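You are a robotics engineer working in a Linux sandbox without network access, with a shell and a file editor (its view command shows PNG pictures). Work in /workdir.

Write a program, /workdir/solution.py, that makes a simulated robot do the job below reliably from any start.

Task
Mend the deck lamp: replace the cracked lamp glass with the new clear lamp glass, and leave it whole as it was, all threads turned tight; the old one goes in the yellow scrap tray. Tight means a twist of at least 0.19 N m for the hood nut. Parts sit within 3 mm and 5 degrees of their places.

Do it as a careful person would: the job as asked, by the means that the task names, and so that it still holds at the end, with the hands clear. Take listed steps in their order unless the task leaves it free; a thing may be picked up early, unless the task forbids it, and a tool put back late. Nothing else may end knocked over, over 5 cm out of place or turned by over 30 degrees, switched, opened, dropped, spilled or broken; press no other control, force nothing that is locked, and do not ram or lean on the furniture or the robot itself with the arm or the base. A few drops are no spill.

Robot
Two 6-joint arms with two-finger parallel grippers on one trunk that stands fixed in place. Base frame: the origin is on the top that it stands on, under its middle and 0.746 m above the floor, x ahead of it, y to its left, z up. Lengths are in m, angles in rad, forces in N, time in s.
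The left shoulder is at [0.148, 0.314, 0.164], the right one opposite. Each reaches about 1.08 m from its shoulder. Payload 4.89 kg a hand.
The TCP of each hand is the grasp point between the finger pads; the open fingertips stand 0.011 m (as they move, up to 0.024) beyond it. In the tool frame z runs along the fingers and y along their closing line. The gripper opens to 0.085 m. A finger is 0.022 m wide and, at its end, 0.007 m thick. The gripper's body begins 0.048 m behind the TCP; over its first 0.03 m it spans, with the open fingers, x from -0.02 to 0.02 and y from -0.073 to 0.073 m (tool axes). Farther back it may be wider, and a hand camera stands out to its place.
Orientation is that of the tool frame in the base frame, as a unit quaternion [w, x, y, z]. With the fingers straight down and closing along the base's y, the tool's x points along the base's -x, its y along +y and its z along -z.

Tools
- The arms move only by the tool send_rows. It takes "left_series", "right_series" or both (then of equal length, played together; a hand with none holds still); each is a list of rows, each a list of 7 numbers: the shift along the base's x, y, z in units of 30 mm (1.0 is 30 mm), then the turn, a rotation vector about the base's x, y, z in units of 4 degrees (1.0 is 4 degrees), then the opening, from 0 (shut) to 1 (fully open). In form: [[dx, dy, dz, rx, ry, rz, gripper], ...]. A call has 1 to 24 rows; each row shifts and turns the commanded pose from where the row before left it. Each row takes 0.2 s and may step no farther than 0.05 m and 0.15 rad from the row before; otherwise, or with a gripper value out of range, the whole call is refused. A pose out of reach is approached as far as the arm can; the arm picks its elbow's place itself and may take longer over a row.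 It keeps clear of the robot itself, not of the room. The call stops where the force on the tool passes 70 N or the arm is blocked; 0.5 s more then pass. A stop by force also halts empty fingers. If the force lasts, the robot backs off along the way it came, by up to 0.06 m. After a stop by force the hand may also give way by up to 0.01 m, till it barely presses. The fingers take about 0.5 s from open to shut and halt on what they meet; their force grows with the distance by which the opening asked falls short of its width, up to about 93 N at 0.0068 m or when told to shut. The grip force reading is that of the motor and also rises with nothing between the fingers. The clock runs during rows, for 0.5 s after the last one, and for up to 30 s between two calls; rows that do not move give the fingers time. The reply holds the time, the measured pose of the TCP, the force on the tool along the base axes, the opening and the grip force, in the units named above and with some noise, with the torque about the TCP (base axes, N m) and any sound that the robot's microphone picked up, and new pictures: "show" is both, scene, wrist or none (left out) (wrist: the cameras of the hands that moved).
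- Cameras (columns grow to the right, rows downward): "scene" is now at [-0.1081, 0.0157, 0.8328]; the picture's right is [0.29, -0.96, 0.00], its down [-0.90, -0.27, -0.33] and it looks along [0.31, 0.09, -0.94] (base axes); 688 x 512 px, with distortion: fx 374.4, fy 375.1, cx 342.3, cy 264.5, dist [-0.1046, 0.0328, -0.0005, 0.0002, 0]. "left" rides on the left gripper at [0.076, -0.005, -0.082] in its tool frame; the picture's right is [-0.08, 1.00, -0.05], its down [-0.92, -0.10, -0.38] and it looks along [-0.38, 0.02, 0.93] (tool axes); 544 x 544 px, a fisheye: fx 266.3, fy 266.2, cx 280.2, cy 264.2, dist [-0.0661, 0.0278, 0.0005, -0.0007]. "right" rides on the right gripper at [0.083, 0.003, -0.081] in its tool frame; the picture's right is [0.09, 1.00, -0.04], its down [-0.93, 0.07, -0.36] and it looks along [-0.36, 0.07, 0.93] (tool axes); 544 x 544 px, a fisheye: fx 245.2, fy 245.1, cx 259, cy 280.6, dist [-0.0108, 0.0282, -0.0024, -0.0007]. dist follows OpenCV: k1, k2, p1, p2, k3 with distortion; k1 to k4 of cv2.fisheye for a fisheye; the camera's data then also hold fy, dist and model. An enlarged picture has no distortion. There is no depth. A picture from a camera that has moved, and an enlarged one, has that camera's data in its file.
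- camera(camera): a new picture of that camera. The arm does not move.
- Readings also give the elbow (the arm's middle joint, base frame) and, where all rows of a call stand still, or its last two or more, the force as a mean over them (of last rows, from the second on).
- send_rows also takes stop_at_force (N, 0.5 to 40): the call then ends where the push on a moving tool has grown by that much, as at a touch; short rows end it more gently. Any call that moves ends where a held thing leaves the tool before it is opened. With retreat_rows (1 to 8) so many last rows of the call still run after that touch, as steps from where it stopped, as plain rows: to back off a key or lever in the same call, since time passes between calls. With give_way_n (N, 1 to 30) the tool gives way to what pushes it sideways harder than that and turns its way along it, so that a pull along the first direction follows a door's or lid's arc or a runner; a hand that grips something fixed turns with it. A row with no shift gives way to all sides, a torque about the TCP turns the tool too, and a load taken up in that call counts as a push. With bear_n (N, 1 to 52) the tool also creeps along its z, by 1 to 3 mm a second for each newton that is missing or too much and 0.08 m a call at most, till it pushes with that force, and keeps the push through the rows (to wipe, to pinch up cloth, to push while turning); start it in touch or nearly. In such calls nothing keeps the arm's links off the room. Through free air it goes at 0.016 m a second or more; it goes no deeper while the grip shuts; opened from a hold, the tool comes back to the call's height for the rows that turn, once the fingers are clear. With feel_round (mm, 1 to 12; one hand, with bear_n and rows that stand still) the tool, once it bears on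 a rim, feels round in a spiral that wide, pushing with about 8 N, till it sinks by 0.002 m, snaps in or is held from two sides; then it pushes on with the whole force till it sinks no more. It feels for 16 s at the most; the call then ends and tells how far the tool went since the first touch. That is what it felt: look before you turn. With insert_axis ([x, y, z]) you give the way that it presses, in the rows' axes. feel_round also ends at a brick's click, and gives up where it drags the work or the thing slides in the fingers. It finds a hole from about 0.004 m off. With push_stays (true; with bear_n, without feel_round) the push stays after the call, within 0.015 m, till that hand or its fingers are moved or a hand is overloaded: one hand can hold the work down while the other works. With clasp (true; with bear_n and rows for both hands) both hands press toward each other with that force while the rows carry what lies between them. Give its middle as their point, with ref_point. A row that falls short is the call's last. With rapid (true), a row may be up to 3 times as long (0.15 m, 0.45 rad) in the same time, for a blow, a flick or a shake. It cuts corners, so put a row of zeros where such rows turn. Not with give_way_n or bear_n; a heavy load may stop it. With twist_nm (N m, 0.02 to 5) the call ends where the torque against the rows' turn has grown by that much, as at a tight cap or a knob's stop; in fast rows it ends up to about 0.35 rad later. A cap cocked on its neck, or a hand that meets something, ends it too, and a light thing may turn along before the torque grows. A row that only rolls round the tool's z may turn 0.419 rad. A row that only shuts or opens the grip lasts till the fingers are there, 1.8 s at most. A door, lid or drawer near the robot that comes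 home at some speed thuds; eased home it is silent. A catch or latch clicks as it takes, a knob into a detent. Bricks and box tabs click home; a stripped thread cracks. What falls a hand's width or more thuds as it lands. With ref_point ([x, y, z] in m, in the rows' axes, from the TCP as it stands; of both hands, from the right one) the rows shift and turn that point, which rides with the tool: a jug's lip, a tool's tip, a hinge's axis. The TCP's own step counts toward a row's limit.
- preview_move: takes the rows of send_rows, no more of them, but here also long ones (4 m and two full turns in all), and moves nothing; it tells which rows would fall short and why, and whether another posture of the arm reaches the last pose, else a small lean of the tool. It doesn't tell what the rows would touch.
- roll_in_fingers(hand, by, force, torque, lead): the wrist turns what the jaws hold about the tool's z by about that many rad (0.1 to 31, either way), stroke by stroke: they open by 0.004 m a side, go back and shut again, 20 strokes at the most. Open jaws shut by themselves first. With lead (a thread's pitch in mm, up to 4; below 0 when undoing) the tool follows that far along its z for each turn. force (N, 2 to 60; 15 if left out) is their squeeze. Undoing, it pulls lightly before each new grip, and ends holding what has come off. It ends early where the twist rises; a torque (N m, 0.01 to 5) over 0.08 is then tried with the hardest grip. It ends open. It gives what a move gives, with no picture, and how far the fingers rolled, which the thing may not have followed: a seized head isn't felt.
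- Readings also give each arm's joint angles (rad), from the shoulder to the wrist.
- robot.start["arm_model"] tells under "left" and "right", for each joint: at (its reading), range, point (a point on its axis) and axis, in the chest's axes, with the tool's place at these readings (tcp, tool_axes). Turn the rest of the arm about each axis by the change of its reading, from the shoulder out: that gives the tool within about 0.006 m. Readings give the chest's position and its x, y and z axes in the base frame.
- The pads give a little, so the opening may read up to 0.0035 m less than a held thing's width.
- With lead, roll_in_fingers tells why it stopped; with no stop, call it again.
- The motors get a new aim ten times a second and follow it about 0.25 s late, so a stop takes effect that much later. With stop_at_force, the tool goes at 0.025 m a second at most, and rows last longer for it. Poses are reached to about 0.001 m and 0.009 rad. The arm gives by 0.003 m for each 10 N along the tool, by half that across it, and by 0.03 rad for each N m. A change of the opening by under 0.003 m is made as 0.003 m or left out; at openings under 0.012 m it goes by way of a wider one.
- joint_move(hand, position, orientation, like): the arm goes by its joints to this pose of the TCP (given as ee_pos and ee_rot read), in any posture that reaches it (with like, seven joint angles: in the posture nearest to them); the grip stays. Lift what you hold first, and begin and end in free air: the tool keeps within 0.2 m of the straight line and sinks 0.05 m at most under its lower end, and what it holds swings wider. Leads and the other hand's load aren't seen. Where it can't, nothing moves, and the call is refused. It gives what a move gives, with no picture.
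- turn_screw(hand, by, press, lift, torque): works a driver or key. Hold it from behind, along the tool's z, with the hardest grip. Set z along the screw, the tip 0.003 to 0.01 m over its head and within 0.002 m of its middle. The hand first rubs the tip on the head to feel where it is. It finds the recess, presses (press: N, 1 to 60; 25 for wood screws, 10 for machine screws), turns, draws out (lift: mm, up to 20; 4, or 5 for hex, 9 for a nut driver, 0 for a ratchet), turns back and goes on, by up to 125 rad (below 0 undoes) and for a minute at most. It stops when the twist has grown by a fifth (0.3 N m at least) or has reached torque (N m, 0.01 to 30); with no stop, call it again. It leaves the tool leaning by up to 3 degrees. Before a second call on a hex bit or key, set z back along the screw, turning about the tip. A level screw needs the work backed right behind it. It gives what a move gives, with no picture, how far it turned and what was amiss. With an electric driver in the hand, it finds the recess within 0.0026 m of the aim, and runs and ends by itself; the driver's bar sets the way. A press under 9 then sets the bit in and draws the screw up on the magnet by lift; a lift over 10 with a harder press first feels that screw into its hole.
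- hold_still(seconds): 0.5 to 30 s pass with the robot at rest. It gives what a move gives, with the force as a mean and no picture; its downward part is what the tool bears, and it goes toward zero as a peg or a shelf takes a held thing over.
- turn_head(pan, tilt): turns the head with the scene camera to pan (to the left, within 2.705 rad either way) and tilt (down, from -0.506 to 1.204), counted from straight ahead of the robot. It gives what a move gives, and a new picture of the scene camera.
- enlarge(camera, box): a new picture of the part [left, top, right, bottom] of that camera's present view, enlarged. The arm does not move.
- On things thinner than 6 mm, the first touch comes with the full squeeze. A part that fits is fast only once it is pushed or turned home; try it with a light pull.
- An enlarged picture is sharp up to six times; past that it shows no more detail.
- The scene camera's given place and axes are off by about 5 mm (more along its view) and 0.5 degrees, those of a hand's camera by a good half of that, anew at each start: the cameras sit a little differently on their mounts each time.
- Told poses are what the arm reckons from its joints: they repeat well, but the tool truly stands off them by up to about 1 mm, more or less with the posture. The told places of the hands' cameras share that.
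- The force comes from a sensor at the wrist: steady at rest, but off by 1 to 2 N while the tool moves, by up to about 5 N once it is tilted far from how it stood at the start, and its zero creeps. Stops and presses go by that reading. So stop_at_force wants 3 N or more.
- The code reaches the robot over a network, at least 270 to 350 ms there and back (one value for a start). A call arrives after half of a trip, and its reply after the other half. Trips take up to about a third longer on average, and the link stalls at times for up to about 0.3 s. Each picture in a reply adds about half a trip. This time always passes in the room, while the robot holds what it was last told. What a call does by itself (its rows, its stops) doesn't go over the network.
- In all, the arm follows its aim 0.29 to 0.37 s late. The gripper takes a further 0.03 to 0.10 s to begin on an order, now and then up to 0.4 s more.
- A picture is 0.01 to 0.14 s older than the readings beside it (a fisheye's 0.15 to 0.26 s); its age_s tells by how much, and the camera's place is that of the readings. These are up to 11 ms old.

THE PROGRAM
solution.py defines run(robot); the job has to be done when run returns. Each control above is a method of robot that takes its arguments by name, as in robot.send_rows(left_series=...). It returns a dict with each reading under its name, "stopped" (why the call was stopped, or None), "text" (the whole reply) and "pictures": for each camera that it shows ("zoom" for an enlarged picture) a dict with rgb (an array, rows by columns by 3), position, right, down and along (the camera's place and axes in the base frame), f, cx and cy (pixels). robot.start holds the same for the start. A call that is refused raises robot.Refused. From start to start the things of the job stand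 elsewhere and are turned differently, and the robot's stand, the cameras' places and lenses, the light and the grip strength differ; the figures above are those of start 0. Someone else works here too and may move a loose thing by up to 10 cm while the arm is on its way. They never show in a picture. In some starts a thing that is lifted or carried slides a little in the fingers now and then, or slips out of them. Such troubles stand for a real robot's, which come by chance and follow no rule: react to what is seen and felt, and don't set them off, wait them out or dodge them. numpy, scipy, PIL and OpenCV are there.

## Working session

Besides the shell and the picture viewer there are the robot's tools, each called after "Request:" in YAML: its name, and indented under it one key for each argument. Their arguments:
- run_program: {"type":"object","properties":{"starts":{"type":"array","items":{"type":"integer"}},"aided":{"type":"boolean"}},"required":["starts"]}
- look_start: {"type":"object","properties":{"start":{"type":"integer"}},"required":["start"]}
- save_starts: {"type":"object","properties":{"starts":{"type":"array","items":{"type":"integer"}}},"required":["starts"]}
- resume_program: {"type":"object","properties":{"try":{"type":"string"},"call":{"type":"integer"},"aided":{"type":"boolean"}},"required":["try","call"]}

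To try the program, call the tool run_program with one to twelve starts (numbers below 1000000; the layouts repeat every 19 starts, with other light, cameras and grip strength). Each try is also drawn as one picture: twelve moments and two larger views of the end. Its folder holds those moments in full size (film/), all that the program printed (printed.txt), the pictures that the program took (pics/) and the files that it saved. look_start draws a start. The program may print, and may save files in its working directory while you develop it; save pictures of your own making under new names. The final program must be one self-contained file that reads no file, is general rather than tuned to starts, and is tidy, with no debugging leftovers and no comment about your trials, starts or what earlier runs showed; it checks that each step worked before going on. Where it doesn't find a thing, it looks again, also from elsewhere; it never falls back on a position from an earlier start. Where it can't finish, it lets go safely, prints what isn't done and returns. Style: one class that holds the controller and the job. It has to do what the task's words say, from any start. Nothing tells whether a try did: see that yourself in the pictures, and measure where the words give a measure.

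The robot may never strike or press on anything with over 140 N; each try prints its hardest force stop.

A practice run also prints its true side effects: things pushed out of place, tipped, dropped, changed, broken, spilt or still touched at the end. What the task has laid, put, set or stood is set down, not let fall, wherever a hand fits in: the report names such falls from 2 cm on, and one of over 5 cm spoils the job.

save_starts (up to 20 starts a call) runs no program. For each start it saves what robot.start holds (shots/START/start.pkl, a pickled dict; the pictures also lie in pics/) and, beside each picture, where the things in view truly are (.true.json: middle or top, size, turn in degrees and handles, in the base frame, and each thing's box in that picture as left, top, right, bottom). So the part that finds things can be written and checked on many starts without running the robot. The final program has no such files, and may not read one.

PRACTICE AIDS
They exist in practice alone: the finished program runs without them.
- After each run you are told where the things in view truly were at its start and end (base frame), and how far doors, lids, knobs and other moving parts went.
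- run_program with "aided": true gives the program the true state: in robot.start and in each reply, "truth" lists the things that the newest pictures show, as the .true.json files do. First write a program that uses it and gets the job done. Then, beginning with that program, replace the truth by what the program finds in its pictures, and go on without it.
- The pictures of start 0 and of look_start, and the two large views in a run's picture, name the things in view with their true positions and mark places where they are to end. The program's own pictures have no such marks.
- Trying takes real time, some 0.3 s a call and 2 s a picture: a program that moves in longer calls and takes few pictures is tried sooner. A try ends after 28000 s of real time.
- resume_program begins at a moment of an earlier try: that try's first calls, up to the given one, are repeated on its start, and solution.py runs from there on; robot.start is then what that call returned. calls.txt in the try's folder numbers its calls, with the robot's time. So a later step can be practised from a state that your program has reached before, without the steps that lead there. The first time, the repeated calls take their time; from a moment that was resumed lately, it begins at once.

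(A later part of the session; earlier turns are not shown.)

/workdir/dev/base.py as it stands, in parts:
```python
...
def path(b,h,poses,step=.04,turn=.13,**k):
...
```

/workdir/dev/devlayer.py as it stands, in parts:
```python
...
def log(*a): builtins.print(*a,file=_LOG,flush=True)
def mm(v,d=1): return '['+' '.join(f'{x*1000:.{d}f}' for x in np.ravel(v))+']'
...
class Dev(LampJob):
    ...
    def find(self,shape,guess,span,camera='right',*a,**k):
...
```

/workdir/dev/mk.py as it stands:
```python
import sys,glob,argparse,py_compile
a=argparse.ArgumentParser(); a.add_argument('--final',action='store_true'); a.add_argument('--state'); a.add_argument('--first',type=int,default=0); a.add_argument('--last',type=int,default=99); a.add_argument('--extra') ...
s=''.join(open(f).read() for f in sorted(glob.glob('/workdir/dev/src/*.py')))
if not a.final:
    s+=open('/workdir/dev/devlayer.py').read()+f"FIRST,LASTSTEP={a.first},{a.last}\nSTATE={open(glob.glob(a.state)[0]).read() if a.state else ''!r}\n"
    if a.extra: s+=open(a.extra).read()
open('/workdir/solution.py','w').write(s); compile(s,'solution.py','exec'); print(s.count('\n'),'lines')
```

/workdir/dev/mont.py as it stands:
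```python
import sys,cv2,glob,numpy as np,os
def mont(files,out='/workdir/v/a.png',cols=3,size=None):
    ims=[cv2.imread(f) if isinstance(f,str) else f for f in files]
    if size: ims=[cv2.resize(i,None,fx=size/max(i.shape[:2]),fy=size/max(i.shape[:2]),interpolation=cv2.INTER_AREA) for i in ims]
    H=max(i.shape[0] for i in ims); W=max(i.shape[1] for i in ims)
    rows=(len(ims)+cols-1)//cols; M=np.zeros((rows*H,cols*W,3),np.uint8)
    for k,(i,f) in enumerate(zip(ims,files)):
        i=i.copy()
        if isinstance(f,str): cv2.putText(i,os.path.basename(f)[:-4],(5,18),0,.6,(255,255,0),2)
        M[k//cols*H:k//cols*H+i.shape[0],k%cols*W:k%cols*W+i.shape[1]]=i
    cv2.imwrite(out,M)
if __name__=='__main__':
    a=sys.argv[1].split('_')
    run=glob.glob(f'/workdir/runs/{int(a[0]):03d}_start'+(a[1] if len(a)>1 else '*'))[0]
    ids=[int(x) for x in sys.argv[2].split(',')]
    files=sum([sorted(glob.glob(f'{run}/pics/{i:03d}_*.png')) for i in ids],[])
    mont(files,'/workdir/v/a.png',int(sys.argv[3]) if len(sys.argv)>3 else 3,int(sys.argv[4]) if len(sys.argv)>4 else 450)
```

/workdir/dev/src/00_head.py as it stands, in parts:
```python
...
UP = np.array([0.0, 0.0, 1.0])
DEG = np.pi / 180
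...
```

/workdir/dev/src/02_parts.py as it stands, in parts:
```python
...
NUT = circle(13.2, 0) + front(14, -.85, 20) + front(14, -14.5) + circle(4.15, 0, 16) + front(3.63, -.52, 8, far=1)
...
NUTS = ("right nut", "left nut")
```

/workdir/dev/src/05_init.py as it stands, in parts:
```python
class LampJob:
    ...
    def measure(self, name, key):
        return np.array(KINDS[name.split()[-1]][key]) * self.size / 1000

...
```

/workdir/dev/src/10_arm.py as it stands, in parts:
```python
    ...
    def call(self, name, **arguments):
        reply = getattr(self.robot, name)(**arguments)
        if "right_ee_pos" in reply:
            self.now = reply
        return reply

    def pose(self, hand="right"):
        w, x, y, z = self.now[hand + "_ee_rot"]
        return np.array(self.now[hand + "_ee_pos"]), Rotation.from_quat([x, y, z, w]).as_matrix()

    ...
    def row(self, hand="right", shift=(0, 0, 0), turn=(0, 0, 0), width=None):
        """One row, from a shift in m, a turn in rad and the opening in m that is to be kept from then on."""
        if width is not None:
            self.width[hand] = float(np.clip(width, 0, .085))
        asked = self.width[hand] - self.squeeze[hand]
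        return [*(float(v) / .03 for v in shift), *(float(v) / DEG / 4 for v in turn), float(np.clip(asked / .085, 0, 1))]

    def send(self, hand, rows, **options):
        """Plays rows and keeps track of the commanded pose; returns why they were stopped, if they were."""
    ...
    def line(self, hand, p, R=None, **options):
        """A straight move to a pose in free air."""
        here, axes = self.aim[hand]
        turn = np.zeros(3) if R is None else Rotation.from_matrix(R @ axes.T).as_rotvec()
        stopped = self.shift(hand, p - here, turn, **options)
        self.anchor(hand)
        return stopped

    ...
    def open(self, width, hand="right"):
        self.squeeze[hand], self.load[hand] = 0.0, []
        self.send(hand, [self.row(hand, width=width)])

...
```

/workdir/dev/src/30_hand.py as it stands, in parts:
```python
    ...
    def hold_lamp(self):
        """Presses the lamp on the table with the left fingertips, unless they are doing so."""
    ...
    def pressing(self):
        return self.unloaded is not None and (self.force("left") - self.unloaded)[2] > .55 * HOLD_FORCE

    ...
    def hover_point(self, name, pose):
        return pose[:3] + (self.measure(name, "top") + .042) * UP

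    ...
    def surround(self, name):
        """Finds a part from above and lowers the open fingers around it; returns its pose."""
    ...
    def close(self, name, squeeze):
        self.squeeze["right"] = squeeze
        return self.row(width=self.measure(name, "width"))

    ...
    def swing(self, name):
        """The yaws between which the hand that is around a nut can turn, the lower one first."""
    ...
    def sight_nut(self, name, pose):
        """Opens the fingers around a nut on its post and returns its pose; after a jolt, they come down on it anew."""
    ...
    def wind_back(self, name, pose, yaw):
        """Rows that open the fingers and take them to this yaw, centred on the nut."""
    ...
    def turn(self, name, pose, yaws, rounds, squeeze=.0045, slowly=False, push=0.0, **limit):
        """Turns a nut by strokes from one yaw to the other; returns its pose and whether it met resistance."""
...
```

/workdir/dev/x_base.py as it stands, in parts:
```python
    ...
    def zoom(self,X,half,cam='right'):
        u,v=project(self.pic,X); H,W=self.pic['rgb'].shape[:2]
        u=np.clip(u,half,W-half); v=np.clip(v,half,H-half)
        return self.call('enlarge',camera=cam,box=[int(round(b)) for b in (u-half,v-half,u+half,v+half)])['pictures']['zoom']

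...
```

```bash
cd /workdir; tail -50 runs/017_start11/log.txt | cut -c1-260; grep -l "push_stays" runs/*/solution.py | head -3
```

```text
     truth clear lamp glass [0.199, 0.217, 0.032] y-83.0 t0 | lamp hood [0.15, 0.027, 0.144] y-93.0 t0 | hood nut [0.153, 0.087, 0.134] y-93.0 t0 | hood nut [0.147, -0.033, 0.134] y-93.0 t0 | cracked lamp glass [0.15, 0.027, 0.079] y-93.0 t0 | deck lamp [0.15,
[62.5] close right p=[ 0.1468 -0.033   0.1572] yaw=39.4 F=[-0.11  0.21  0.8 ] T=[0.04, 0.12, 0.02] w=0.0269 g=25.3 stop=None
[69.2] dz 0.003 dy 0 sq 0.004 Tz [ 0.    0.09 -0.19 -0.09 -0.17] mean [-0.11  -0.052 -0.072] sd [0.062 0.093 0.105] F [-0.39  0.11  0.6 ] g 25.9 yaw 39.4 []
[70.7] close right p=[ 0.1467 -0.033   0.1571] yaw=39.3 F=[-0.31  0.21  0.73] T=[0.4, 0.4, 0.16] w=0.0269 g=66.1 stop=None
[77.5] dz 0.003 dy 0 sq 0.02 Tz [ 0.25 -0.31 -0.28  0.3   0.12] mean [0.048 0.084 0.016] sd [0.207 0.228 0.261] F [-0.29  0.19  0.52] g 65.8 yaw 39.3 []
     truth clear lamp glass [0.199, 0.217, 0.032] y-83.0 t0 | lamp hood [0.15, 0.027, 0.144] y-93.0 t0 | hood nut [0.153, 0.087, 0.134] y-93.0 t0 | hood nut [0.147, -0.033, 0.134] y-92.0 t0 | cracked lamp glass [0.15, 0.027, 0.079] y-93.0 t0 | deck lamp [0.15,
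[82.8] close right p=[ 0.1465 -0.033   0.1599] yaw=39.3 F=[-0.46  0.03  0.49] T=[-0.15, -0.15, 0.1] w=0.0269 g=22.5 stop=None
[89.6] dz 0.003 dy 0 sq 0.004 Tz [-0.13 -0.16  0.09 -0.06 -0.04] mean [-0.028 -0.034 -0.06 ] sd [0.089 0.076 0.087] F [-0.52 -0.19  0.37] g 22.8 yaw 39.2 []
[91.0] close right p=[ 0.1465 -0.033   0.1599] yaw=39.2 F=[-0.55  0.1   0.41] T=[0.06, 0.08, 0.26] w=0.0269 g=65.5 stop=None
[97.8] dz 0.003 dy 0 sq 0.02 Tz [-0.01 -0.07  0.27  0.06 -0.36] mean [ 0.028 -0.012 -0.022] sd [0.306 0.302 0.204] F [-0.6   0.16  0.2 ] g 64.6 yaw 39.2 []
     truth clear lamp glass [0.199, 0.217, 0.032] y-83.0 t0 | lamp hood [0.15, 0.027, 0.144] y-93.0 t0 | hood nut [0.153, 0.086, 0.134] y-93.0 t0 | hood nut [0.147, -0.033, 0.134] y-91.0 t0 | cracked lamp glass [0.15, 0.027, 0.079] y-93.0 t0 | deck lamp [0.15,
[104.2] close right p=[ 0.1474 -0.0332  0.1535] yaw=84.2 F=[ 0.82 -0.2   0.93] T=[-0.01, 0.07, -0.06] w=0.0269 g=24.3 stop=None
[111.0] dz -0.006 dy 45 sq 0.004 Tz [ 0.11 -0.11 -0.21 -0.09 -0.15] mean [-0.032 -0.07  -0.09 ] sd [0.03  0.126 0.108] F [ 1.15 -0.24  0.92] g 24.7 yaw 84.2 []
[112.5] close right p=[ 0.1474 -0.0332  0.1534] yaw=84.2 F=[ 0.23 -0.02  1.18] T=[0.0, 0.43, -0.03] w=0.0269 g=65.4 stop=None
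[119.3] dz -0.006 dy 45 sq 0.02 Tz [-0.21 -0.23 -0.27 -0.21 -0.16] mean [ 0.04  -0.158 -0.216] sd [0.026 0.249 0.036] F [-0.69  0.3   0.78] g 64.5 yaw 84.2 []
     truth clear lamp glass [0.199, 0.217, 0.032] y-83.0 t0 | lamp hood [0.15, 0.027, 0.144] y-93.0 t0 | hood nut [0.154, 0.086, 0.134] y-93.0 t0 | hood nut [0.147, -0.033, 0.134] y-90.0 t0 | cracked lamp glass [0.15, 0.027, 0.079] y-93.0 t0 | deck lamp [0.15,
[124.9] close right p=[ 0.1476 -0.0331  0.1532] yaw=104.2 F=[0.06 0.24 0.93] T=[-0.03, -0.19, -0.04] w=0.0259 g=19.6 stop=None
[131.7] dz 0 dy 20 sq 0.004 Tz [-0.04 -0.02  0.    0.06  0.05] mean [-0.044 -0.184  0.01 ] sd [0.015 0.074 0.039] F [0.55 0.18 1.07] g 19.8 yaw 104.4 []
[133.0] close right p=[ 0.1475 -0.0332  0.1532] yaw=104.5 F=[0.01 0.11 1.1 ] T=[-0.02, -0.62, 0.11] w=0.0259 g=65.2 stop=None
[139.8] dz 0 dy 20 sq 0.02 Tz [0.21 0.36 0.28 0.39 0.33] mean [-0.034 -0.27   0.314] sd [0.028 0.431 0.063] F [-0.35 -1.08  1.2 ] g 63.8 yaw 104.7 []
     truth clear lamp glass [0.199, 0.217, 0.032] y-83.0 t0 | lamp hood [0.15, 0.027, 0.144] y-93.0 t0 | hood nut [0.154, 0.086, 0.134] y-93.0 t0 | hood nut [0.147, -0.033, 0.134] y-92.0 t0 | cracked lamp glass [0.15, 0.027, 0.079] y-93.0 t0 | deck lamp [0.15,
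[145.4] close right p=[ 0.1471 -0.0333  0.1508] yaw=84.4 F=[-1.05 -0.16  1.09] T=[0.07, 0.04, -0.1] w=0.0269 g=23.9 stop=None
[152.2] dz -0.002 dy -20 sq 0.004 Tz [ 0.22 -0.19  0.09 -0.14 -0.06] mean [ 0.028 -0.146 -0.016] sd [0.016 0.16  0.151] F [-1.27 -0.44  0.89] g 24.5 yaw 84.4 []
[154.4] close right p=[ 0.1471 -0.0333  0.1507] yaw=84.4 F=[-0.7   0.04  0.74] T=[0.01, -0.46, -0.3] w=0.0269 g=64.8 stop=None
[161.2] dz -0.002 dy -20 sq 0.02 Tz [ 0.06 -0.23  0.2   0.    0.1 ] mean [0.024 0.25  0.026] sd [0.034 0.421 0.144] F [-0.71 -0.04  0.73] g 65.7 yaw 84.4 []
     truth clear lamp glass [0.199, 0.217, 0.032] y-83.0 t0 | lamp hood [0.15, 0.027, 0.144] y-93.0 t0 | hood nut [0.154, 0.086, 0.134] y-93.0 t0 | hood nut [0.147, -0.033, 0.134] y-93.0 t0 | cracked lamp glass [0.15, 0.027, 0.079] y-93.0 t0 | deck lamp [0.15,
[168.3] close right p=[ 0.1473 -0.0332  0.1531] yaw=119.0 F=[0.52 0.03 0.96] T=[-0.3, 0.16, -0.05] w=0.0259 g=69.2 stop=None
[170.8] twist right p=[ 0.1472 -0.033   0.1531] yaw=110.8 F=[-2.8 -0.6  1.8] T=[0.08, -0.56, -0.4] w=0.0247 g=68.5 stop=stopped in row 7 (right hand): the torque grew by the amount asked; the commanded pose is now the measured one
   >> stopped in row 7 (right hand): the torque grew by the amount asked; the commanded pose is now the measured one
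[177.6] after Tz [-0.17 -0.02 -0.23  0.05  0.14] mean [-0.032 -0.12  -0.046] sd [0.14  0.298 0.137] F [-0.99 -0.46  1.2 ] g 68.4 yaw 111.5 []
     truth clear lamp glass [0.199, 0.217, 0.032] y-83.0 t0 | lamp hood [0.151, 0.027, 0.144] y-93.0 t0 | hood nut [0.154, 0.086, 0.134] y-93.0 t0 | hood nut [0.147, -0.033, 0.134] y-92.0 t0 | cracked lamp glass [0.151, 0.027, 0.079] y-93.0 t0 | deck lamp [0.1
     truth clear lamp glass [0.199, 0.217, 0.032] y-83.0 t0 | lamp hood [0.151, 0.027, 0.144] y-93.0 t0 | hood nut [0.154, 0.086, 0.134] y-93.0 t0 | hood nut [0.147, -0.033, 0.134] y-92.0 t0 | cracked lamp glass [0.151, 0.026, 0.079] y-93.0 t0 | deck lamp [0.1
[192.8] roll right p=[ 0.147  -0.0332  0.1531] yaw=106.1 F=[-1.11 -0.07  0.03] T=[0.04, -0.18, -0.01] w=0.0377 g=0.1 stop=the twist at the wrist rose to the torque asked for
   >> fingers rolled: 0.0
   >> strokes: 2
   >> stopped: the twist at the wrist rose to the torque asked for
     truth clear lamp glass [0.199, 0.217, 0.032] y-83.0 t0 | lamp hood [0.15, 0.026, 0.144] y-93.0 t0 | hood nut [0.154, 0.086, 0.134] y-93.0 t0 | hood nut [0.147, -0.033, 0.134] y-98.0 t0 | cracked lamp glass [0.151, 0.026, 0.079] y-93.0 t0 | deck lamp [0.15
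[206.1] roll right p=[ 0.1472 -0.0331  0.1533] yaw=98.9 F=[-0.74 -0.2   0.33] T=[0.05, -0.12, -0.01] w=0.0377 g=0.0 stop=the twist at the wrist rose to the torque asked for
   >> fingers rolled: 0.0
   >> strokes: 2
   >> stopped: the twist at the wrist rose to the torque asked for
     truth clear lamp glass [0.199, 0.217, 0.032] y-83.0 t0 | lamp hood [0.151, 0.026, 0.144] y-93.0 t0 | hood nut [0.154, 0.086, 0.134] y-93.0 t0 | hood nut [0.147, -0.034, 0.134] y-105.0 t0 | cracked lamp glass [0.151, 0.026, 0.079] y-93.0 t0 | deck lamp [0.
[214.4] roll right p=[ 0.1474 -0.0286  0.1544] yaw=41.6 F=[-0.54  0.63 -0.3 ] T=[0.02, -0.16, 0.0] w=0.0377 g=0.1 stop=None
   >> fingers rolled: 0.995
   >> strokes: 1
     truth clear lamp glass [0.199, 0.217, 0.032] y-83.0 t0 | lamp hood [0.194, 0.012, 0.144] y-139.0 t0 | hood nut [0.239, 0.05, 0.134] y-139.0 t0 | hood nut [0.148, -0.027, 0.134] y-159.0 t0 | cracked lamp glass [0.194, 0.012, 0.079] y-139.0 t0 | deck lamp [
runs/032_start25/solution.py
runs/032_start7/solution.py
runs/033_start19/solution.py
```

```bash
cd /workdir/dev; cat > x_tw.py <<'E'
def post(self):
    def ny():
        self.find(NUT,pose,[.002,.002,.002],count=300)
        c=min([t for t in self.truth if 'nut' in t['name']],key=lambda t:np.linalg.norm(t['centre'][:2]-pose[:2]))
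        h=[t['yaw'] for t in self.truth if t['name']=='lamp hood']
        return c['yaw'],h
    def hy(): R=self.pose()[1]; return np.degrees(np.arctan2(-R[1,0],-R[0,0]))
    def roll(off=0,**k):
        self.send('right',self.wind_back(name,pose,yaws.mean()+off)); a=hy(); t=self.now['time']; p=self.pose()[0]
        r=self.call('roll_in_fingers',hand='right',**k); self.aim['right']=self.pose()
        log('TW',k,'hand %.1f'%(hy()-a),'t %.0f'%(r['time']-t),mm(self.pose()[0]-p),r.get('fingers rolled'),r.get('strokes'),'nut',ny(),r['stopped'],self.pressing())
    def loosen(by):
        self.send('right',self.wind_back(name,pose,yaws.mean()-.2)+[self.close(name,.012)]+[self.row(turn=2*DEG*UP)]*(by//2))
        self.open(self.measure(name,'width')+.008); log('TW loosen',ny())
    for name in NUTS:
        self.hold_lamp(); pose=self.surround(name); yaws=self.swing(name)
        log('TW start',ny())
        loosen(24)
        for tq in (.06,.2,.3,.4,.5,.6): roll(self.random.uniform(0,.3),by=.4,force=20,torque=tq)
        loosen(34)
        for tq in (.45,.45,.45): roll(self.random.uniform(0,.3),by=.6,force=20,torque=tq)
        self.line('right',self.hover_point(name,pose))
E
python3 mk.py --last 4 --extra x_tw.py
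```

```text
1397 lines
```

Request:
run_program:
  starts: [21,24,32,35]
  aided: true

```text
start 21: the program ran to its end; ended at 412 s after 129 calls; force stops 0; side effects: dl tank is still touched; picture: runs/035_start21/film.png
truly, at the start (base frame, m): clear lamp glass middle [0.262, 0.318, 0.037], turned -65.0 degrees; lamp hood middle [0.137, 0.129, 0.146], turned -94.0 degrees; hood nut middle [0.142, 0.187, 0.136], turned -94.0 degrees; hood nut middle [0.133, 0.072, 0.136], turned -94.0 degrees; cracked lamp glass middle [0.137, 0.129, 0.083], turned -94.0 degrees; yellow scrap tray top [0.177, -0.057, 0.002], turned -97.0 degrees; leaflet middle [0.427, 0.07, 0.14], turned -102.0 degrees; scrap tray middle [0.177, -0.057, 0.014], turned -97.0 degrees; deck lamp middle [0.137, 0.129, 0.07], turned -94.0 degrees
truly, at the end (base frame, m): clear lamp glass middle [0.262, 0.318, 0.037], turned -65.0 degrees; lamp hood middle [0.139, 0.116, 0.146], turned -108.0 degrees; hood nut middle [0.156, 0.17, 0.136], turned -129.0 degrees; hood nut middle [0.121, 0.061, 0.136], turned -120.0 degrees; cracked lamp glass middle [0.138, 0.117, 0.083], turned -107.0 degrees; yellow scrap tray top [0.177, -0.057, 0.002], turned -97.0 degrees; deck lamp middle [0.139, 0.116, 0.07], turned -108.0 degrees; scrap tray middle [0.177, -0.057, 0.014], turned -97.0 degrees; leaflet middle [0.427, 0.07, 0.14], turned -102.0 degrees
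The lamp is mended and the cracked glass is in the tray.

start 24: the program ran to its end; ended at 379 s after 128 calls; force stops 0; side effects: dl tank is still touched; picture: runs/035_start24/film.png
truly, at the start (base frame, m): clear lamp glass middle [0.076, 0.186, 0.034], turned -101.0 degrees; lamp hood middle [0.142, 0.046, 0.141], turned -94.0 degrees; hood nut middle [0.147, 0.103, 0.131], turned -94.0 degrees; hood nut middle [0.138, -0.011, 0.131], turned -94.0 degrees; cracked lamp glass middle [0.142, 0.046, 0.079], turned -94.0 degrees; yellow scrap tray top [0.124, -0.188, -0.001], turned -88.0 degrees; leaflet middle [0.372, 0.068, 0.126], turned -100.0 degrees
truly, at the end (base frame, m): clear lamp glass middle [0.076, 0.186, 0.034], turned -101.0 degrees; lamp hood middle [0.126, 0.023, 0.141], turned -122.0 degrees; hood nut middle [0.156, 0.072, 0.131], turned -137.0 degrees; hood nut middle [0.095, -0.024, 0.131], turned -141.0 degrees; cracked lamp glass middle [0.125, 0.024, 0.079], turned -119.0 degrees; yellow scrap tray top [0.124, -0.188, -0.001], turned -88.0 degrees; deck lamp middle [0.126, 0.024, 0.066], turned -122.0 degrees; leaflet middle [0.372, 0.068, 0.126], turned -100.0 degrees; scrap tray middle [0.124, -0.188, 0.009], turned -88.0 degrees
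The lamp is mended and the cracked glass is in the tray.

start 32: the program ran to its end; ended at 391 s after 128 calls; force stops 0; side effects: dl tank is still touched; picture: runs/035_start32/film.png
truly, at the start (base frame, m): clear lamp glass middle [0.186, 0.341, 0.036], turned -92.0 degrees; lamp hood middle [0.14, 0.142, 0.152], turned -92.0 degrees; hood nut middle [0.142, 0.204, 0.141], turned -92.0 degrees; hood nut middle [0.138, 0.081, 0.141], turned -92.0 degrees; cracked lamp glass middle [0.14, 0.142, 0.085], turned -92.0 degrees; yellow scrap tray top [0.131, -0.147, -0.003], turned -92.0 degrees; leaflet middle [0.438, 0.133, 0.13], turned -92.0 degrees; deck lamp middle [0.14, 0.142, 0.07], turned -92.0 degrees
truly, at the end (base frame, m): clear lamp glass middle [0.186, 0.341, 0.036], turned -92.0 degrees; lamp hood middle [0.13, 0.118, 0.152], turned -112.0 degrees; hood nut middle [0.153, 0.175, 0.141], turned -118.0 degrees; hood nut middle [0.107, 0.06, 0.141], turned -124.0 degrees; cracked lamp glass middle [0.13, 0.118, 0.085], turned -109.0 degrees; yellow scrap tray top [0.131, -0.147, -0.003], turned -92.0 degrees; deck lamp middle [0.13, 0.118, 0.07], turned -112.0 degrees; scrap tray middle [0.131, -0.147, 0.007], turned -92.0 degrees; leaflet middle [0.438, 0.133, 0.13], turned -92.0 degrees
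The lamp is mended and the cracked glass is in the tray.

start 35: the program ran to its end; ended at 393 s after 129 calls; force stops 0; side effects: dl tank is still touched; picture: runs/035_start35/film.png
truly, at the start (base frame, m): clear lamp glass middle [0.213, 0.354, 0.032], turned -76.0 degrees; lamp hood middle [0.091, 0.142, 0.141], turned -90.0 degrees; hood nut middle [0.092, 0.2, 0.131], turned -90.0 degrees; hood nut middle [0.091, 0.085, 0.131], turned -90.0 degrees; cracked lamp glass middle [0.091, 0.141, 0.078], turned -91.0 degrees; yellow scrap tray top [0.184, -0.104, -0.003], turned -82.0 degrees; leaflet middle [0.39, 0.279, 0.119], turned -99.0 degrees; scrap tray middle [0.184, -0.104, 0.009], turned -82.0 degrees; deck lamp middle [0.091, 0.142, 0.065], turned -90.0 degrees
truly, at the end (base frame, m): clear lamp glass middle [0.213, 0.354, 0.032], turned -76.0 degrees; lamp hood middle [0.092, 0.141, 0.141], turned -91.0 degrees; hood nut middle [0.093, 0.198, 0.131], turned -119.0 degrees; hood nut middle [0.091, 0.083, 0.131], turned -107.0 degrees; cracked lamp glass middle [0.092, 0.14, 0.078], turned -91.0 degrees; yellow scrap tray top [0.184, -0.104, -0.003], turned -82.0 degrees; deck lamp middle [0.092, 0.141, 0.065], turned -91.0 degrees; scrap tray middle [0.184, -0.104, 0.009], turned -82.0 degrees; leaflet middle [0.39, 0.279, 0.119], turned -99.0 degrees
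The lamp is mended and the cracked glass is in the tray.
```

```bash
cd /workdir/runs; for s in 21 24 32 35; do echo $s; grep "^TW\|>>" 035_start$s/log.txt | sed "s/the twist at the wrist rose/ROSE/; s/ the torque asked for//; s/'force': 20, //; s/[{}',]//g" | cut -c1-200; done
```

```text
21
TW start (-94.0 [-94.0])
TW loosen (-70.0 [-94.0])
TW by: 0.4 torque: 0.06 hand -17.0 t 13 [0.7 0.0 0.3] 0.105 2 nut (-73.0 [-94.0]) ROSE to True
TW by: 0.4 torque: 0.2 hand -20.6 t 13 [0.5 -0.3 0.3] 0.105 2 nut (-90.0 [-94.0]) ROSE to True
TW by: 0.4 torque: 0.3 hand -10.2 t 13 [-1.6 -0.1 -0.1] 0.105 2 nut (-104.0 [-96.0]) ROSE to True
TW by: 0.4 torque: 0.4 hand -2.4 t 12 [-0.8 -0.4 -0.1] 0.0 2 nut (-107.0 [-96.0]) ROSE to True
TW by: 0.4 torque: 0.5 hand -8.1 t 13 [-0.1 -0.6 0.2] 0.087 2 nut (-109.0 [-98.0]) ROSE to True
TW by: 0.4 torque: 0.6 hand -2.6 t 12 [-1.0 0.0 0.2] 0.0 2 nut (-114.0 [-100.0]) ROSE to True
TW loosen (-99.0 [-95.0])
TW by: 0.6 torque: 0.45 hand -34.0 t 7 [-1.2 -0.6 0.6] 0.593 1 nut (-109.0 [-101.0]) None True
TW by: 0.6 torque: 0.45 hand -8.4 t 12 [-0.6 -0.7 -0.2] 0.0 2 nut (-111.0 [-100.0]) ROSE to True
TW by: 0.6 torque: 0.45 hand -9.2 t 12 [-1.1 0.5 0.3] 0.105 2 nut (-113.0 [-101.0]) ROSE to True
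TW start (-100.0 [-101.0])
TW loosen (-76.0 [-100.0])
TW by: 0.4 torque: 0.06 hand -21.8 t 13 [0.1 -0.2 0.2] 0.105 2 nut (-92.0 [-100.0]) ROSE to True
TW by: 0.4 torque: 0.2 hand -21.5 t 13 [-0.3 -0.3 0.0] 0.105 2 nut (-99.0 [-101.0]) ROSE to True
TW by: 0.4 torque: 0.3 hand 1.4 t 12 [0.3 -0.7 0.3] 0.0 2 nut (-106.0 [-102.0]) ROSE to True
TW by: 0.4 torque: 0.4 hand -3.7 t 13 [1.4 -1.0 0.3] 0.0 2 nut (-116.0 [-104.0]) ROSE to True
TW by: 0.4 torque: 0.5 hand -6.6 t 12 [2.7 -0.6 0.4] 0.0 2 nut (-118.0 [-106.0]) ROSE to True
TW by: 0.4 torque: 0.6 hand -9.6 t 13 [4.0 0.7 0.6] 0.157 2 nut (-121.0 [-108.0]) ROSE to True
TW loosen (-104.0 [-100.0])
TW by: 0.6 torque: 0.45 hand -34.5 t 14 [4.5 -8.2 0.6] 0.593 2 nut (-122.0 [-111.0]) None True
TW by: 0.6 torque: 0.45 hand -8.4 t 13 [4.6 0.8 0.6] 0.105 2 nut (-126.0 [-107.0]) ROSE to True
TW by: 0.6 torque: 0.45 hand -21.9 t 13 [6.3 -0.9 0.8] 0.262 2 nut (-129.0 [-108.0]) ROSE to True
24
TW start (-94.0 [-94.0])
TW loosen (-70.0 [-94.0])
TW by: 0.4 torque: 0.06 hand -16.9 t 13 [-0.1 -0.2 0.0] 0.105 2 nut (-88.0 [-95.0]) ROSE to True
TW by: 0.4 torque: 0.2 hand -1.7 t 12 [-0.2 -0.1 -0.1] 0.0 2 nut (-90.0 [-95.0]) ROSE to True
TW by: 0.4 torque: 0.3 hand -2.0 t 12 [0.1 0.0 -0.2] 0.0 2 nut (-93.0 [-95.0]) ROSE to True
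TW by: 0.4 torque: 0.4 hand -5.9 t 12 [-1.1 -0.6 0.1] 0.087 2 nut (-107.0 [-95.0]) ROSE to True
TW by: 0.4 torque: 0.5 hand -1.8 t 13 [-2.0 -0.7 -0.1] 0.052 2 nut (-115.0 [-97.0]) ROSE to True
TW by: 0.4 torque: 0.6 hand -4.3 t 12 [-2.7 -0.1 0.1] 0.052 2 nut (-119.0 [-98.0]) ROSE to True
TW loosen (-100.0 [-93.0])
TW by: 0.6 torque: 0.45 hand -9.7 t 13 [-0.1 -0.4 0.2] 0.105 2 nut (-114.0 [-96.0]) ROSE to True
TW by: 0.6 torque: 0.45 hand -8.6 t 13 [-0.4 -0.2 0.0] 0.0 2 nut (-116.0 [-97.0]) ROSE to True
TW by: 0.6 torque: 0.45 hand -4.0 t 12 [-0.3 -0.2 0.3] 0.0 2 nut (-117.0 [-97.0]) ROSE to True
TW start (-97.0 [-97.0])
TW loosen (-73.0 [-97.0])
TW by: 0.4 torque: 0.06 hand -16.2 t 13 [0.0 0.0 0.0] 0.122 2 nut (-85.0 [-97.0]) ROSE to True
TW by: 0.4 torque: 0.2 hand -17.1 t 13 [0.0 0.0 0.2] 0.175 2 nut (-92.0 [-97.0]) ROSE to True
TW by: 0.4 torque: 0.3 hand -22.7 t 7 [0.1 0.1 0.0] 0.401 1 nut (-97.0 [-97.0]) None True
TW by: 0.4 torque: 0.4 hand -6.2 t 13 [0.9 -1.5 0.1] 0.052 2 nut (-112.0 [-102.0]) ROSE to True
TW by: 0.4 torque: 0.5 hand -5.0 t 12 [1.8 -1.0 0.4] 0.0 2 nut (-114.0 [-104.0]) ROSE to True
TW by: 0.4 torque: 0.6 hand -28.8 t 14 [12.5 -4.2 0.9] 0.401 2 nut (-131.0 [-116.0]) None True
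TW loosen (-131.0 [-116.0])
TW by: 0.6 torque: 0.45 hand -34.5 t 6 [2.2 1.9 -0.6] 0.593 1 nut (-137.0 [-122.0]) None True
TW by: 0.6 torque: 0.45 hand -0.1 t 3 [-0.1 0.0 0.0] 0.0 0 nut (-137.0 [-122.0]) the jaws are shut and hold nothing True
TW by: 0.6 torque: 0.45 hand 0.1 t 3 [0.1 0.0 0.0] 0.0 0 nut (-137.0 [-122.0]) the jaws are shut and hold nothing True
32
TW start (-92.0 [-92.0])
TW loosen (-68.0 [-92.0])
TW by: 0.4 torque: 0.06 hand -22.6 t 6 [0.3 -0.1 0.1] 0.401 1 nut (-79.0 [-92.0]) None True
TW by: 0.4 torque: 0.2 hand -9.0 t 12 [-0.3 -0.4 0.0] 0.105 2 nut (-95.0 [-92.0]) ROSE to True
TW by: 0.4 torque: 0.3 hand 0.6 t 12 [-0.5 -0.1 0.1] 0.0 2 nut (-101.0 [-92.0]) ROSE to True
TW by: 0.4 torque: 0.4 hand 1.1 t 12 [-0.7 -0.1 -0.5] 0.0 2 nut (-101.0 [-93.0]) ROSE to True
TW by: 0.4 torque: 0.5 hand -1.5 t 12 [-0.5 -0.1 0.9] 0.0 2 nut (-105.0 [-94.0]) ROSE to True
TW by: 0.4 torque: 0.6 hand -1.1 t 12 [-1.7 -0.1 -0.2] 0.0 2 nut (-106.0 [-95.0]) ROSE to True
TW loosen (-96.0 [-91.0])
TW by: 0.6 torque: 0.45 hand -4.6 t 12 [0.2 -0.5 0.2] 0.0 2 nut (-103.0 [-93.0]) ROSE to True
TW by: 0.6 torque: 0.45 hand -2.8 t 12 [-0.1 -0.2 -0.4] 0.0 2 nut (-105.0 [-93.0]) ROSE to True
TW by: 0.6 torque: 0.45 hand -8.5 t 12 [-0.1 -0.1 0.1] 0.122 2 nut (-106.0 [-94.0]) ROSE to True
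TW start (-94.0 [-94.0])
TW loosen (-70.0 [-94.0])
TW by: 0.4 torque: 0.06 hand -19.9 t 13 [0.0 -0.2 0.2] 0.122 2 nut (-84.0 [-94.0]) ROSE to True
TW by: 0.4 torque: 0.2 hand -8.8 t 12 [0.0 -0.1 -0.1] 0.105 2 nut (-89.0 [-94.0]) ROSE to True
TW by: 0.4 torque: 0.3 hand -8.7 t 13 [0.9 -1.1 0.5] 0.105 2 nut (-105.0 [-97.0]) ROSE to True
TW by: 0.4 torque: 0.4 hand -21.5 t 14 [6.1 -2.9 0.7] 0.401 2 nut (-110.0 [-102.0]) None True
TW by: 0.4 torque: 0.5 hand -13.1 t 12 [4.4 0.2 0.4] 0.105 2 nut (-112.0 [-103.0]) ROSE to True
TW by: 0.4 torque: 0.6 hand -23.0 t 6 [3.6 2.9 0.3] 0.401 1 nut (-112.0 [-104.0]) None True
TW loosen (-98.0 [-101.0])
TW by: 0.6 torque: 0.45 hand -23.9 t 24 [3.9 0.8 -1.6] 0.192 2 nut (-118.0 [-112.0]) the grip shut on nothing True
TW by: 0.6 torque: 0.45 hand -0.2 t 3 [0.0 0.0 -0.1] 0.0 0 nut (-118.0 [-112.0]) the jaws are shut and hold nothing True
TW by: 0.6 torque: 0.45 hand 0.0 t 3 [-0.1 0.0 -0.1] 0.0 0 nut (-118.0 [-112.0]) the jaws are shut and hold nothing True
35
TW start (-90.0 [-90.0])
TW loosen (-66.0 [-90.0])
TW by: 0.4 torque: 0.06 hand -14.8 t 12 [0.0 -0.1 0.1] 0.122 2 nut (-82.0 [-90.0]) ROSE to True
TW by: 0.4 torque: 0.2 hand -8.8 t 12 [0.1 -0.1 0.2] 0.122 2 nut (-92.0 [-90.0]) ROSE to True
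TW by: 0.4 torque: 0.3 hand -5.6 t 12 [-0.1 -0.1 0.1] 0.0 2 nut (-101.0 [-90.0]) ROSE to True
TW by: 0.4 torque: 0.4 hand 0.8 t 12 [-0.3 0.0 0.2] 0.0 2 nut (-106.0 [-91.0]) ROSE to True
TW by: 0.4 torque: 0.5 hand -0.7 t 12 [0.0 -0.2 0.1] 0.0 2 nut (-106.0 [-91.0]) ROSE to True
TW by: 0.4 torque: 0.6 hand -4.1 t 12 [-0.2 0.3 -0.7] 0.0 2 nut (-107.0 [-91.0]) ROSE to True
TW loosen (-92.0 [-91.0])
TW by: 0.6 torque: 0.45 hand -34.3 t 8 [0.2 0.3 -0.1] 0.593 1 nut (-105.0 [-91.0]) None True
TW by: 0.6 torque: 0.45 hand -3.2 t 12 [-0.7 0.0 0.3] 0.0 2 nut (-107.0 [-91.0]) ROSE to True
TW by: 0.6 torque: 0.45 hand -3.6 t 12 [0.0 -0.2 0.2] 0.0 2 nut (-107.0 [-91.0]) ROSE to True
TW start (-91.0 [-91.0])
TW loosen (-67.0 [-91.0])
TW by: 0.4 torque: 0.06 hand -22.6 t 6 [0.0 0.0 0.0] 0.401 1 nut (-89.0 [-91.0]) None True
TW by: 0.4 torque: 0.2 hand -12.3 t 12 [0.0 0.4 0.4] 0.122 2 nut (-107.0 [-91.0]) ROSE to True
TW by: 0.4 torque: 0.3 hand -0.8 t 12 [-0.1 -0.1 0.4] 0.0 2 nut (-109.0 [-91.0]) ROSE to True
TW by: 0.4 torque: 0.4 hand -13.7 t 12 [0.1 -0.1 0.3] 0.122 2 nut (-114.0 [-91.0]) ROSE to True
TW by: 0.4 torque: 0.5 hand -20.6 t 14 [0.1 0.1 0.2] 0.209 2 nut (-118.0 [-91.0]) ROSE to True
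TW by: 0.4 torque: 0.6 hand -23.0 t 7 [0.1 0.1 0.1] 0.401 1 nut (-118.0 [-91.0]) None True
TW loosen (-90.0 [-91.0])
TW by: 0.6 torque: 0.45 hand -4.8 t 21 [0.1 0.8 0.0] 0.593 2 nut (-114.0 [-91.0]) None True
TW by: 0.6 torque: 0.45 hand -16.7 t 18 [0.3 0.2 0.5] 0.157 2 nut (-118.0 [-91.0]) ROSE to True
TW by: 0.6 torque: 0.45 hand -20.2 t 14 [0.0 0.0 0.0] 0.314 2 nut (-119.0 [-91.0]) ROSE to True
```

```bash
cd /workdir/runs/035_start32; ls pics | tail -24 | head -4; python3 -c "
import sys; sys.path.insert(0,'/workdir/dev')
from mont import mont
import glob
f=sorted(glob.glob('pics/*zoom.png'))
mont([f[-20],f[-19],f[-10],f[-5]],'/workdir/v/a.png',2,600)"
```

```text
118_zoom.json
118_zoom.png
122_zoom.json
122_zoom.png
```

View /workdir/v/a.png

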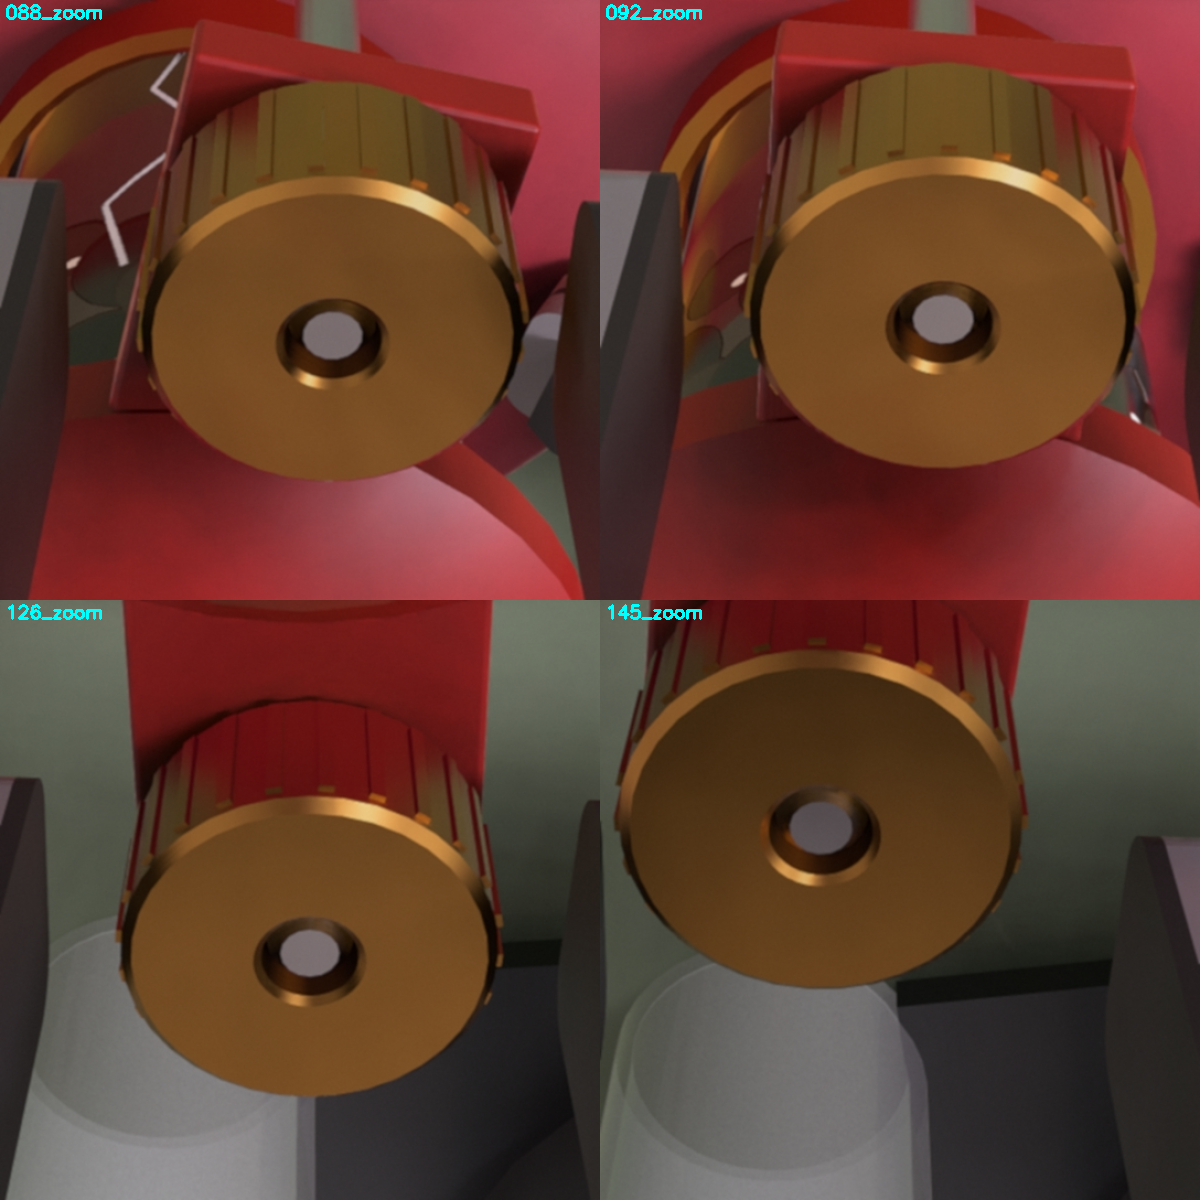

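```bash
cd /workdir/dev; cat > x_tw.py <<'E'
HOLD_FORCE=40
def post(self):
    def ny():
        nonlocal pose
        pose=self.sight_nut(name,pose)
        c=min([t for t in self.truth if 'nut' in t['name']],key=lambda t:np.linalg.norm(t['centre'][:2]-pose[:2]))
        h=[t['yaw'] for t in self.truth if t['name']=='lamp hood']
        return c['yaw'],h
    def hy(): R=self.pose()[1]; return np.degrees(np.arctan2(-R[1,0],-R[0,0]))
    def roll(off=0,**k):
        self.send('right',self.wind_back(name,pose,yaws.mean()+off)); a=hy(); t=self.now['time']; p=self.pose()[0]
        r=self.call('roll_in_fingers',hand='right',**k); self.aim['right']=self.pose()
        log('TW',k,'hand %.1f'%(hy()-a),'t %.0f'%(r['time']-t),mm(self.pose()[0]-p),r.get('fingers rolled'),r.get('strokes'),'nut',ny(),r['stopped'],self.pressing(),r.get('sound',''))
    def loosen(by):
        self.send('right',self.wind_back(name,pose,yaws.mean()-.2)+[self.close(name,.012)]+[self.row(turn=2*DEG*UP)]*(by//2))
        self.open(self.measure(name,'width')+.008); log('TW loosen',ny())
    for name in NUTS[::-1]:
        self.hold_lamp(); pose=self.surround(name); yaws=self.swing(name)
        log('TW start',ny())
        for _ in range(2):
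            loosen(40)
            pose=self.turn(name,pose,yaws[::-1],0,slowly=True,twist_nm=.15)[0]; log('TW seat',ny())
            for tq in (.35,.35,.35): roll(.15,by=.3,force=30,torque=tq)
        if name==NUTS[0]:
            for tq in (.5,.6,.7,.8,.9,1.0,1.1,1.2,1.4): roll(.15,by=.3,force=30,torque=tq)
        self.line('right',self.hover_point(name,pose))
E
python3 mk.py --last 4 --extra x_tw.py
```

```text
1401 lines
```

Request:
run_program:
  starts: [21,24,32,29]
  aided: true

```text
start 21: the program ran to its end; ended at 506 s after 189 calls; force stops 0; side effects: dl tank is still touched; picture: runs/036_start21/film.png
truly, at the start (base frame, m): clear lamp glass middle [0.262, 0.318, 0.037], turned -65.0 degrees; lamp hood middle [0.137, 0.129, 0.146], turned -94.0 degrees; hood nut middle [0.142, 0.187, 0.136], turned -94.0 degrees; hood nut middle [0.133, 0.072, 0.136], turned -94.0 degrees; cracked lamp glass middle [0.137, 0.129, 0.083], turned -94.0 degrees; yellow scrap tray top [0.177, -0.057, 0.002], turned -97.0 degrees; leaflet middle [0.427, 0.07, 0.14], turned -102.0 degrees; scrap tray middle [0.177, -0.057, 0.014], turned -97.0 degrees; deck lamp middle [0.137, 0.129, 0.07], turned -94.0 degrees
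truly, at the end (base frame, m): clear lamp glass middle [0.262, 0.318, 0.037], turned -65.0 degrees; lamp hood middle [0.135, 0.11, 0.146], turned -113.0 degrees; hood nut middle [0.158, 0.163, 0.136], turned -124.0 degrees; hood nut middle [0.112, 0.057, 0.136], turned -131.0 degrees; cracked lamp glass middle [0.135, 0.11, 0.083], turned -113.0 degrees; yellow scrap tray top [0.177, -0.057, 0.002], turned -97.0 degrees; deck lamp middle [0.135, 0.11, 0.07], turned -113.0 degrees; scrap tray middle [0.177, -0.057, 0.014], turned -97.0 degrees; leaflet middle [0.427, 0.07, 0.14], turned -102.0 degrees
The lamp is mended and the cracked glass is in the tray.

start 24: the program ran to its end; ended at 504 s after 195 calls; force stops 0; side effects: dl tank is still touched; picture: runs/036_start24/film.png
truly, at the start (base frame, m): clear lamp glass middle [0.076, 0.186, 0.034], turned -101.0 degrees; lamp hood middle [0.142, 0.046, 0.141], turned -94.0 degrees; hood nut middle [0.147, 0.103, 0.131], turned -94.0 degrees; hood nut middle [0.138, -0.011, 0.131], turned -94.0 degrees; cracked lamp glass middle [0.142, 0.046, 0.079], turned -94.0 degrees; yellow scrap tray top [0.124, -0.188, -0.001], turned -88.0 degrees; leaflet middle [0.372, 0.068, 0.126], turned -100.0 degrees
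truly, at the end (base frame, m): clear lamp glass middle [0.076, 0.186, 0.034], turned -101.0 degrees; lamp hood middle [0.136, 0.034, 0.141], turned -109.0 degrees; hood nut middle [0.154, 0.088, 0.131], turned -120.0 degrees; hood nut middle [0.118, -0.019, 0.131], turned -131.0 degrees; cracked lamp glass middle [0.137, 0.035, 0.079], turned -108.0 degrees; yellow scrap tray top [0.124, -0.188, -0.001], turned -88.0 degrees; deck lamp middle [0.136, 0.034, 0.066], turned -109.0 degrees; scrap tray middle [0.124, -0.188, 0.009], turned -88.0 degrees; leaflet middle [0.372, 0.068, 0.126], turned -100.0 degrees
The lamp is mended and the cracked glass is in the tray.

start 32: the program ran to its end; ended at 487 s after 188 calls; force stops 0; side effects: dl tank is still touched; picture: runs/036_start32/film.png
truly, at the start (base frame, m): clear lamp glass middle [0.186, 0.341, 0.036], turned -92.0 degrees; lamp hood middle [0.14, 0.142, 0.152], turned -92.0 degrees; hood nut middle [0.142, 0.204, 0.141], turned -92.0 degrees; hood nut middle [0.138, 0.081, 0.141], turned -92.0 degrees; cracked lamp glass middle [0.14, 0.142, 0.085], turned -92.0 degrees; yellow scrap tray top [0.131, -0.147, -0.003], turned -92.0 degrees; leaflet middle [0.438, 0.133, 0.13], turned -92.0 degrees; deck lamp middle [0.14, 0.142, 0.07], turned -92.0 degrees
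truly, at the end (base frame, m): clear lamp glass middle [0.186, 0.341, 0.036], turned -92.0 degrees; lamp hood middle [0.137, 0.13, 0.152], turned -102.0 degrees; hood nut middle [0.151, 0.191, 0.141], turned -113.0 degrees; hood nut middle [0.124, 0.07, 0.141], turned -117.0 degrees; cracked lamp glass middle [0.137, 0.13, 0.084], turned -103.0 degrees; yellow scrap tray top [0.131, -0.147, -0.003], turned -92.0 degrees; deck lamp middle [0.137, 0.13, 0.07], turned -102.0 degrees; scrap tray middle [0.131, -0.147, 0.007], turned -92.0 degrees; leaflet middle [0.438, 0.133, 0.13], turned -92.0 degrees
The lamp is mended and the cracked glass is in the tray.

start 29: the program ran to its end; ended at 523 s after 195 calls; force stops 0; side effects: dl tank is still touched; picture: runs/036_start29/film.png
truly, at the start (base frame, m): clear lamp glass middle [0.237, 0.158, 0.037], turned -116.0 degrees; lamp hood middle [0.151, 0.033, 0.14], turned -96.0 degrees; hood nut middle [0.156, 0.087, 0.13], turned -96.0 degrees; hood nut middle [0.145, -0.022, 0.13], turned -96.0 degrees; cracked lamp glass middle [0.151, 0.033, 0.08], turned -96.0 degrees; yellow scrap tray top [0.109, -0.202, 0.003], turned -128.0 degrees; leaflet middle [0.437, 0.025, 0.129], turned -107.0 degrees
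truly, at the end (base frame, m): clear lamp glass middle [0.237, 0.158, 0.037], turned -116.0 degrees; lamp hood middle [0.145, 0.021, 0.14], turned -110.0 degrees; hood nut middle [0.164, 0.072, 0.13], turned -126.0 degrees; hood nut middle [0.126, -0.03, 0.13], turned -140.0 degrees; cracked lamp glass middle [0.144, 0.021, 0.08], turned -110.0 degrees; yellow scrap tray top [0.109, -0.202, 0.003], turned -128.0 degrees; deck lamp middle [0.145, 0.021, 0.067], turned -110.0 degrees; scrap tray middle [0.109, -0.202, 0.014], turned -128.0 degrees; leaflet middle [0.437, 0.025, 0.129], turned -107.0 degrees
The lamp is mended and the cracked glass is in the tray.
```

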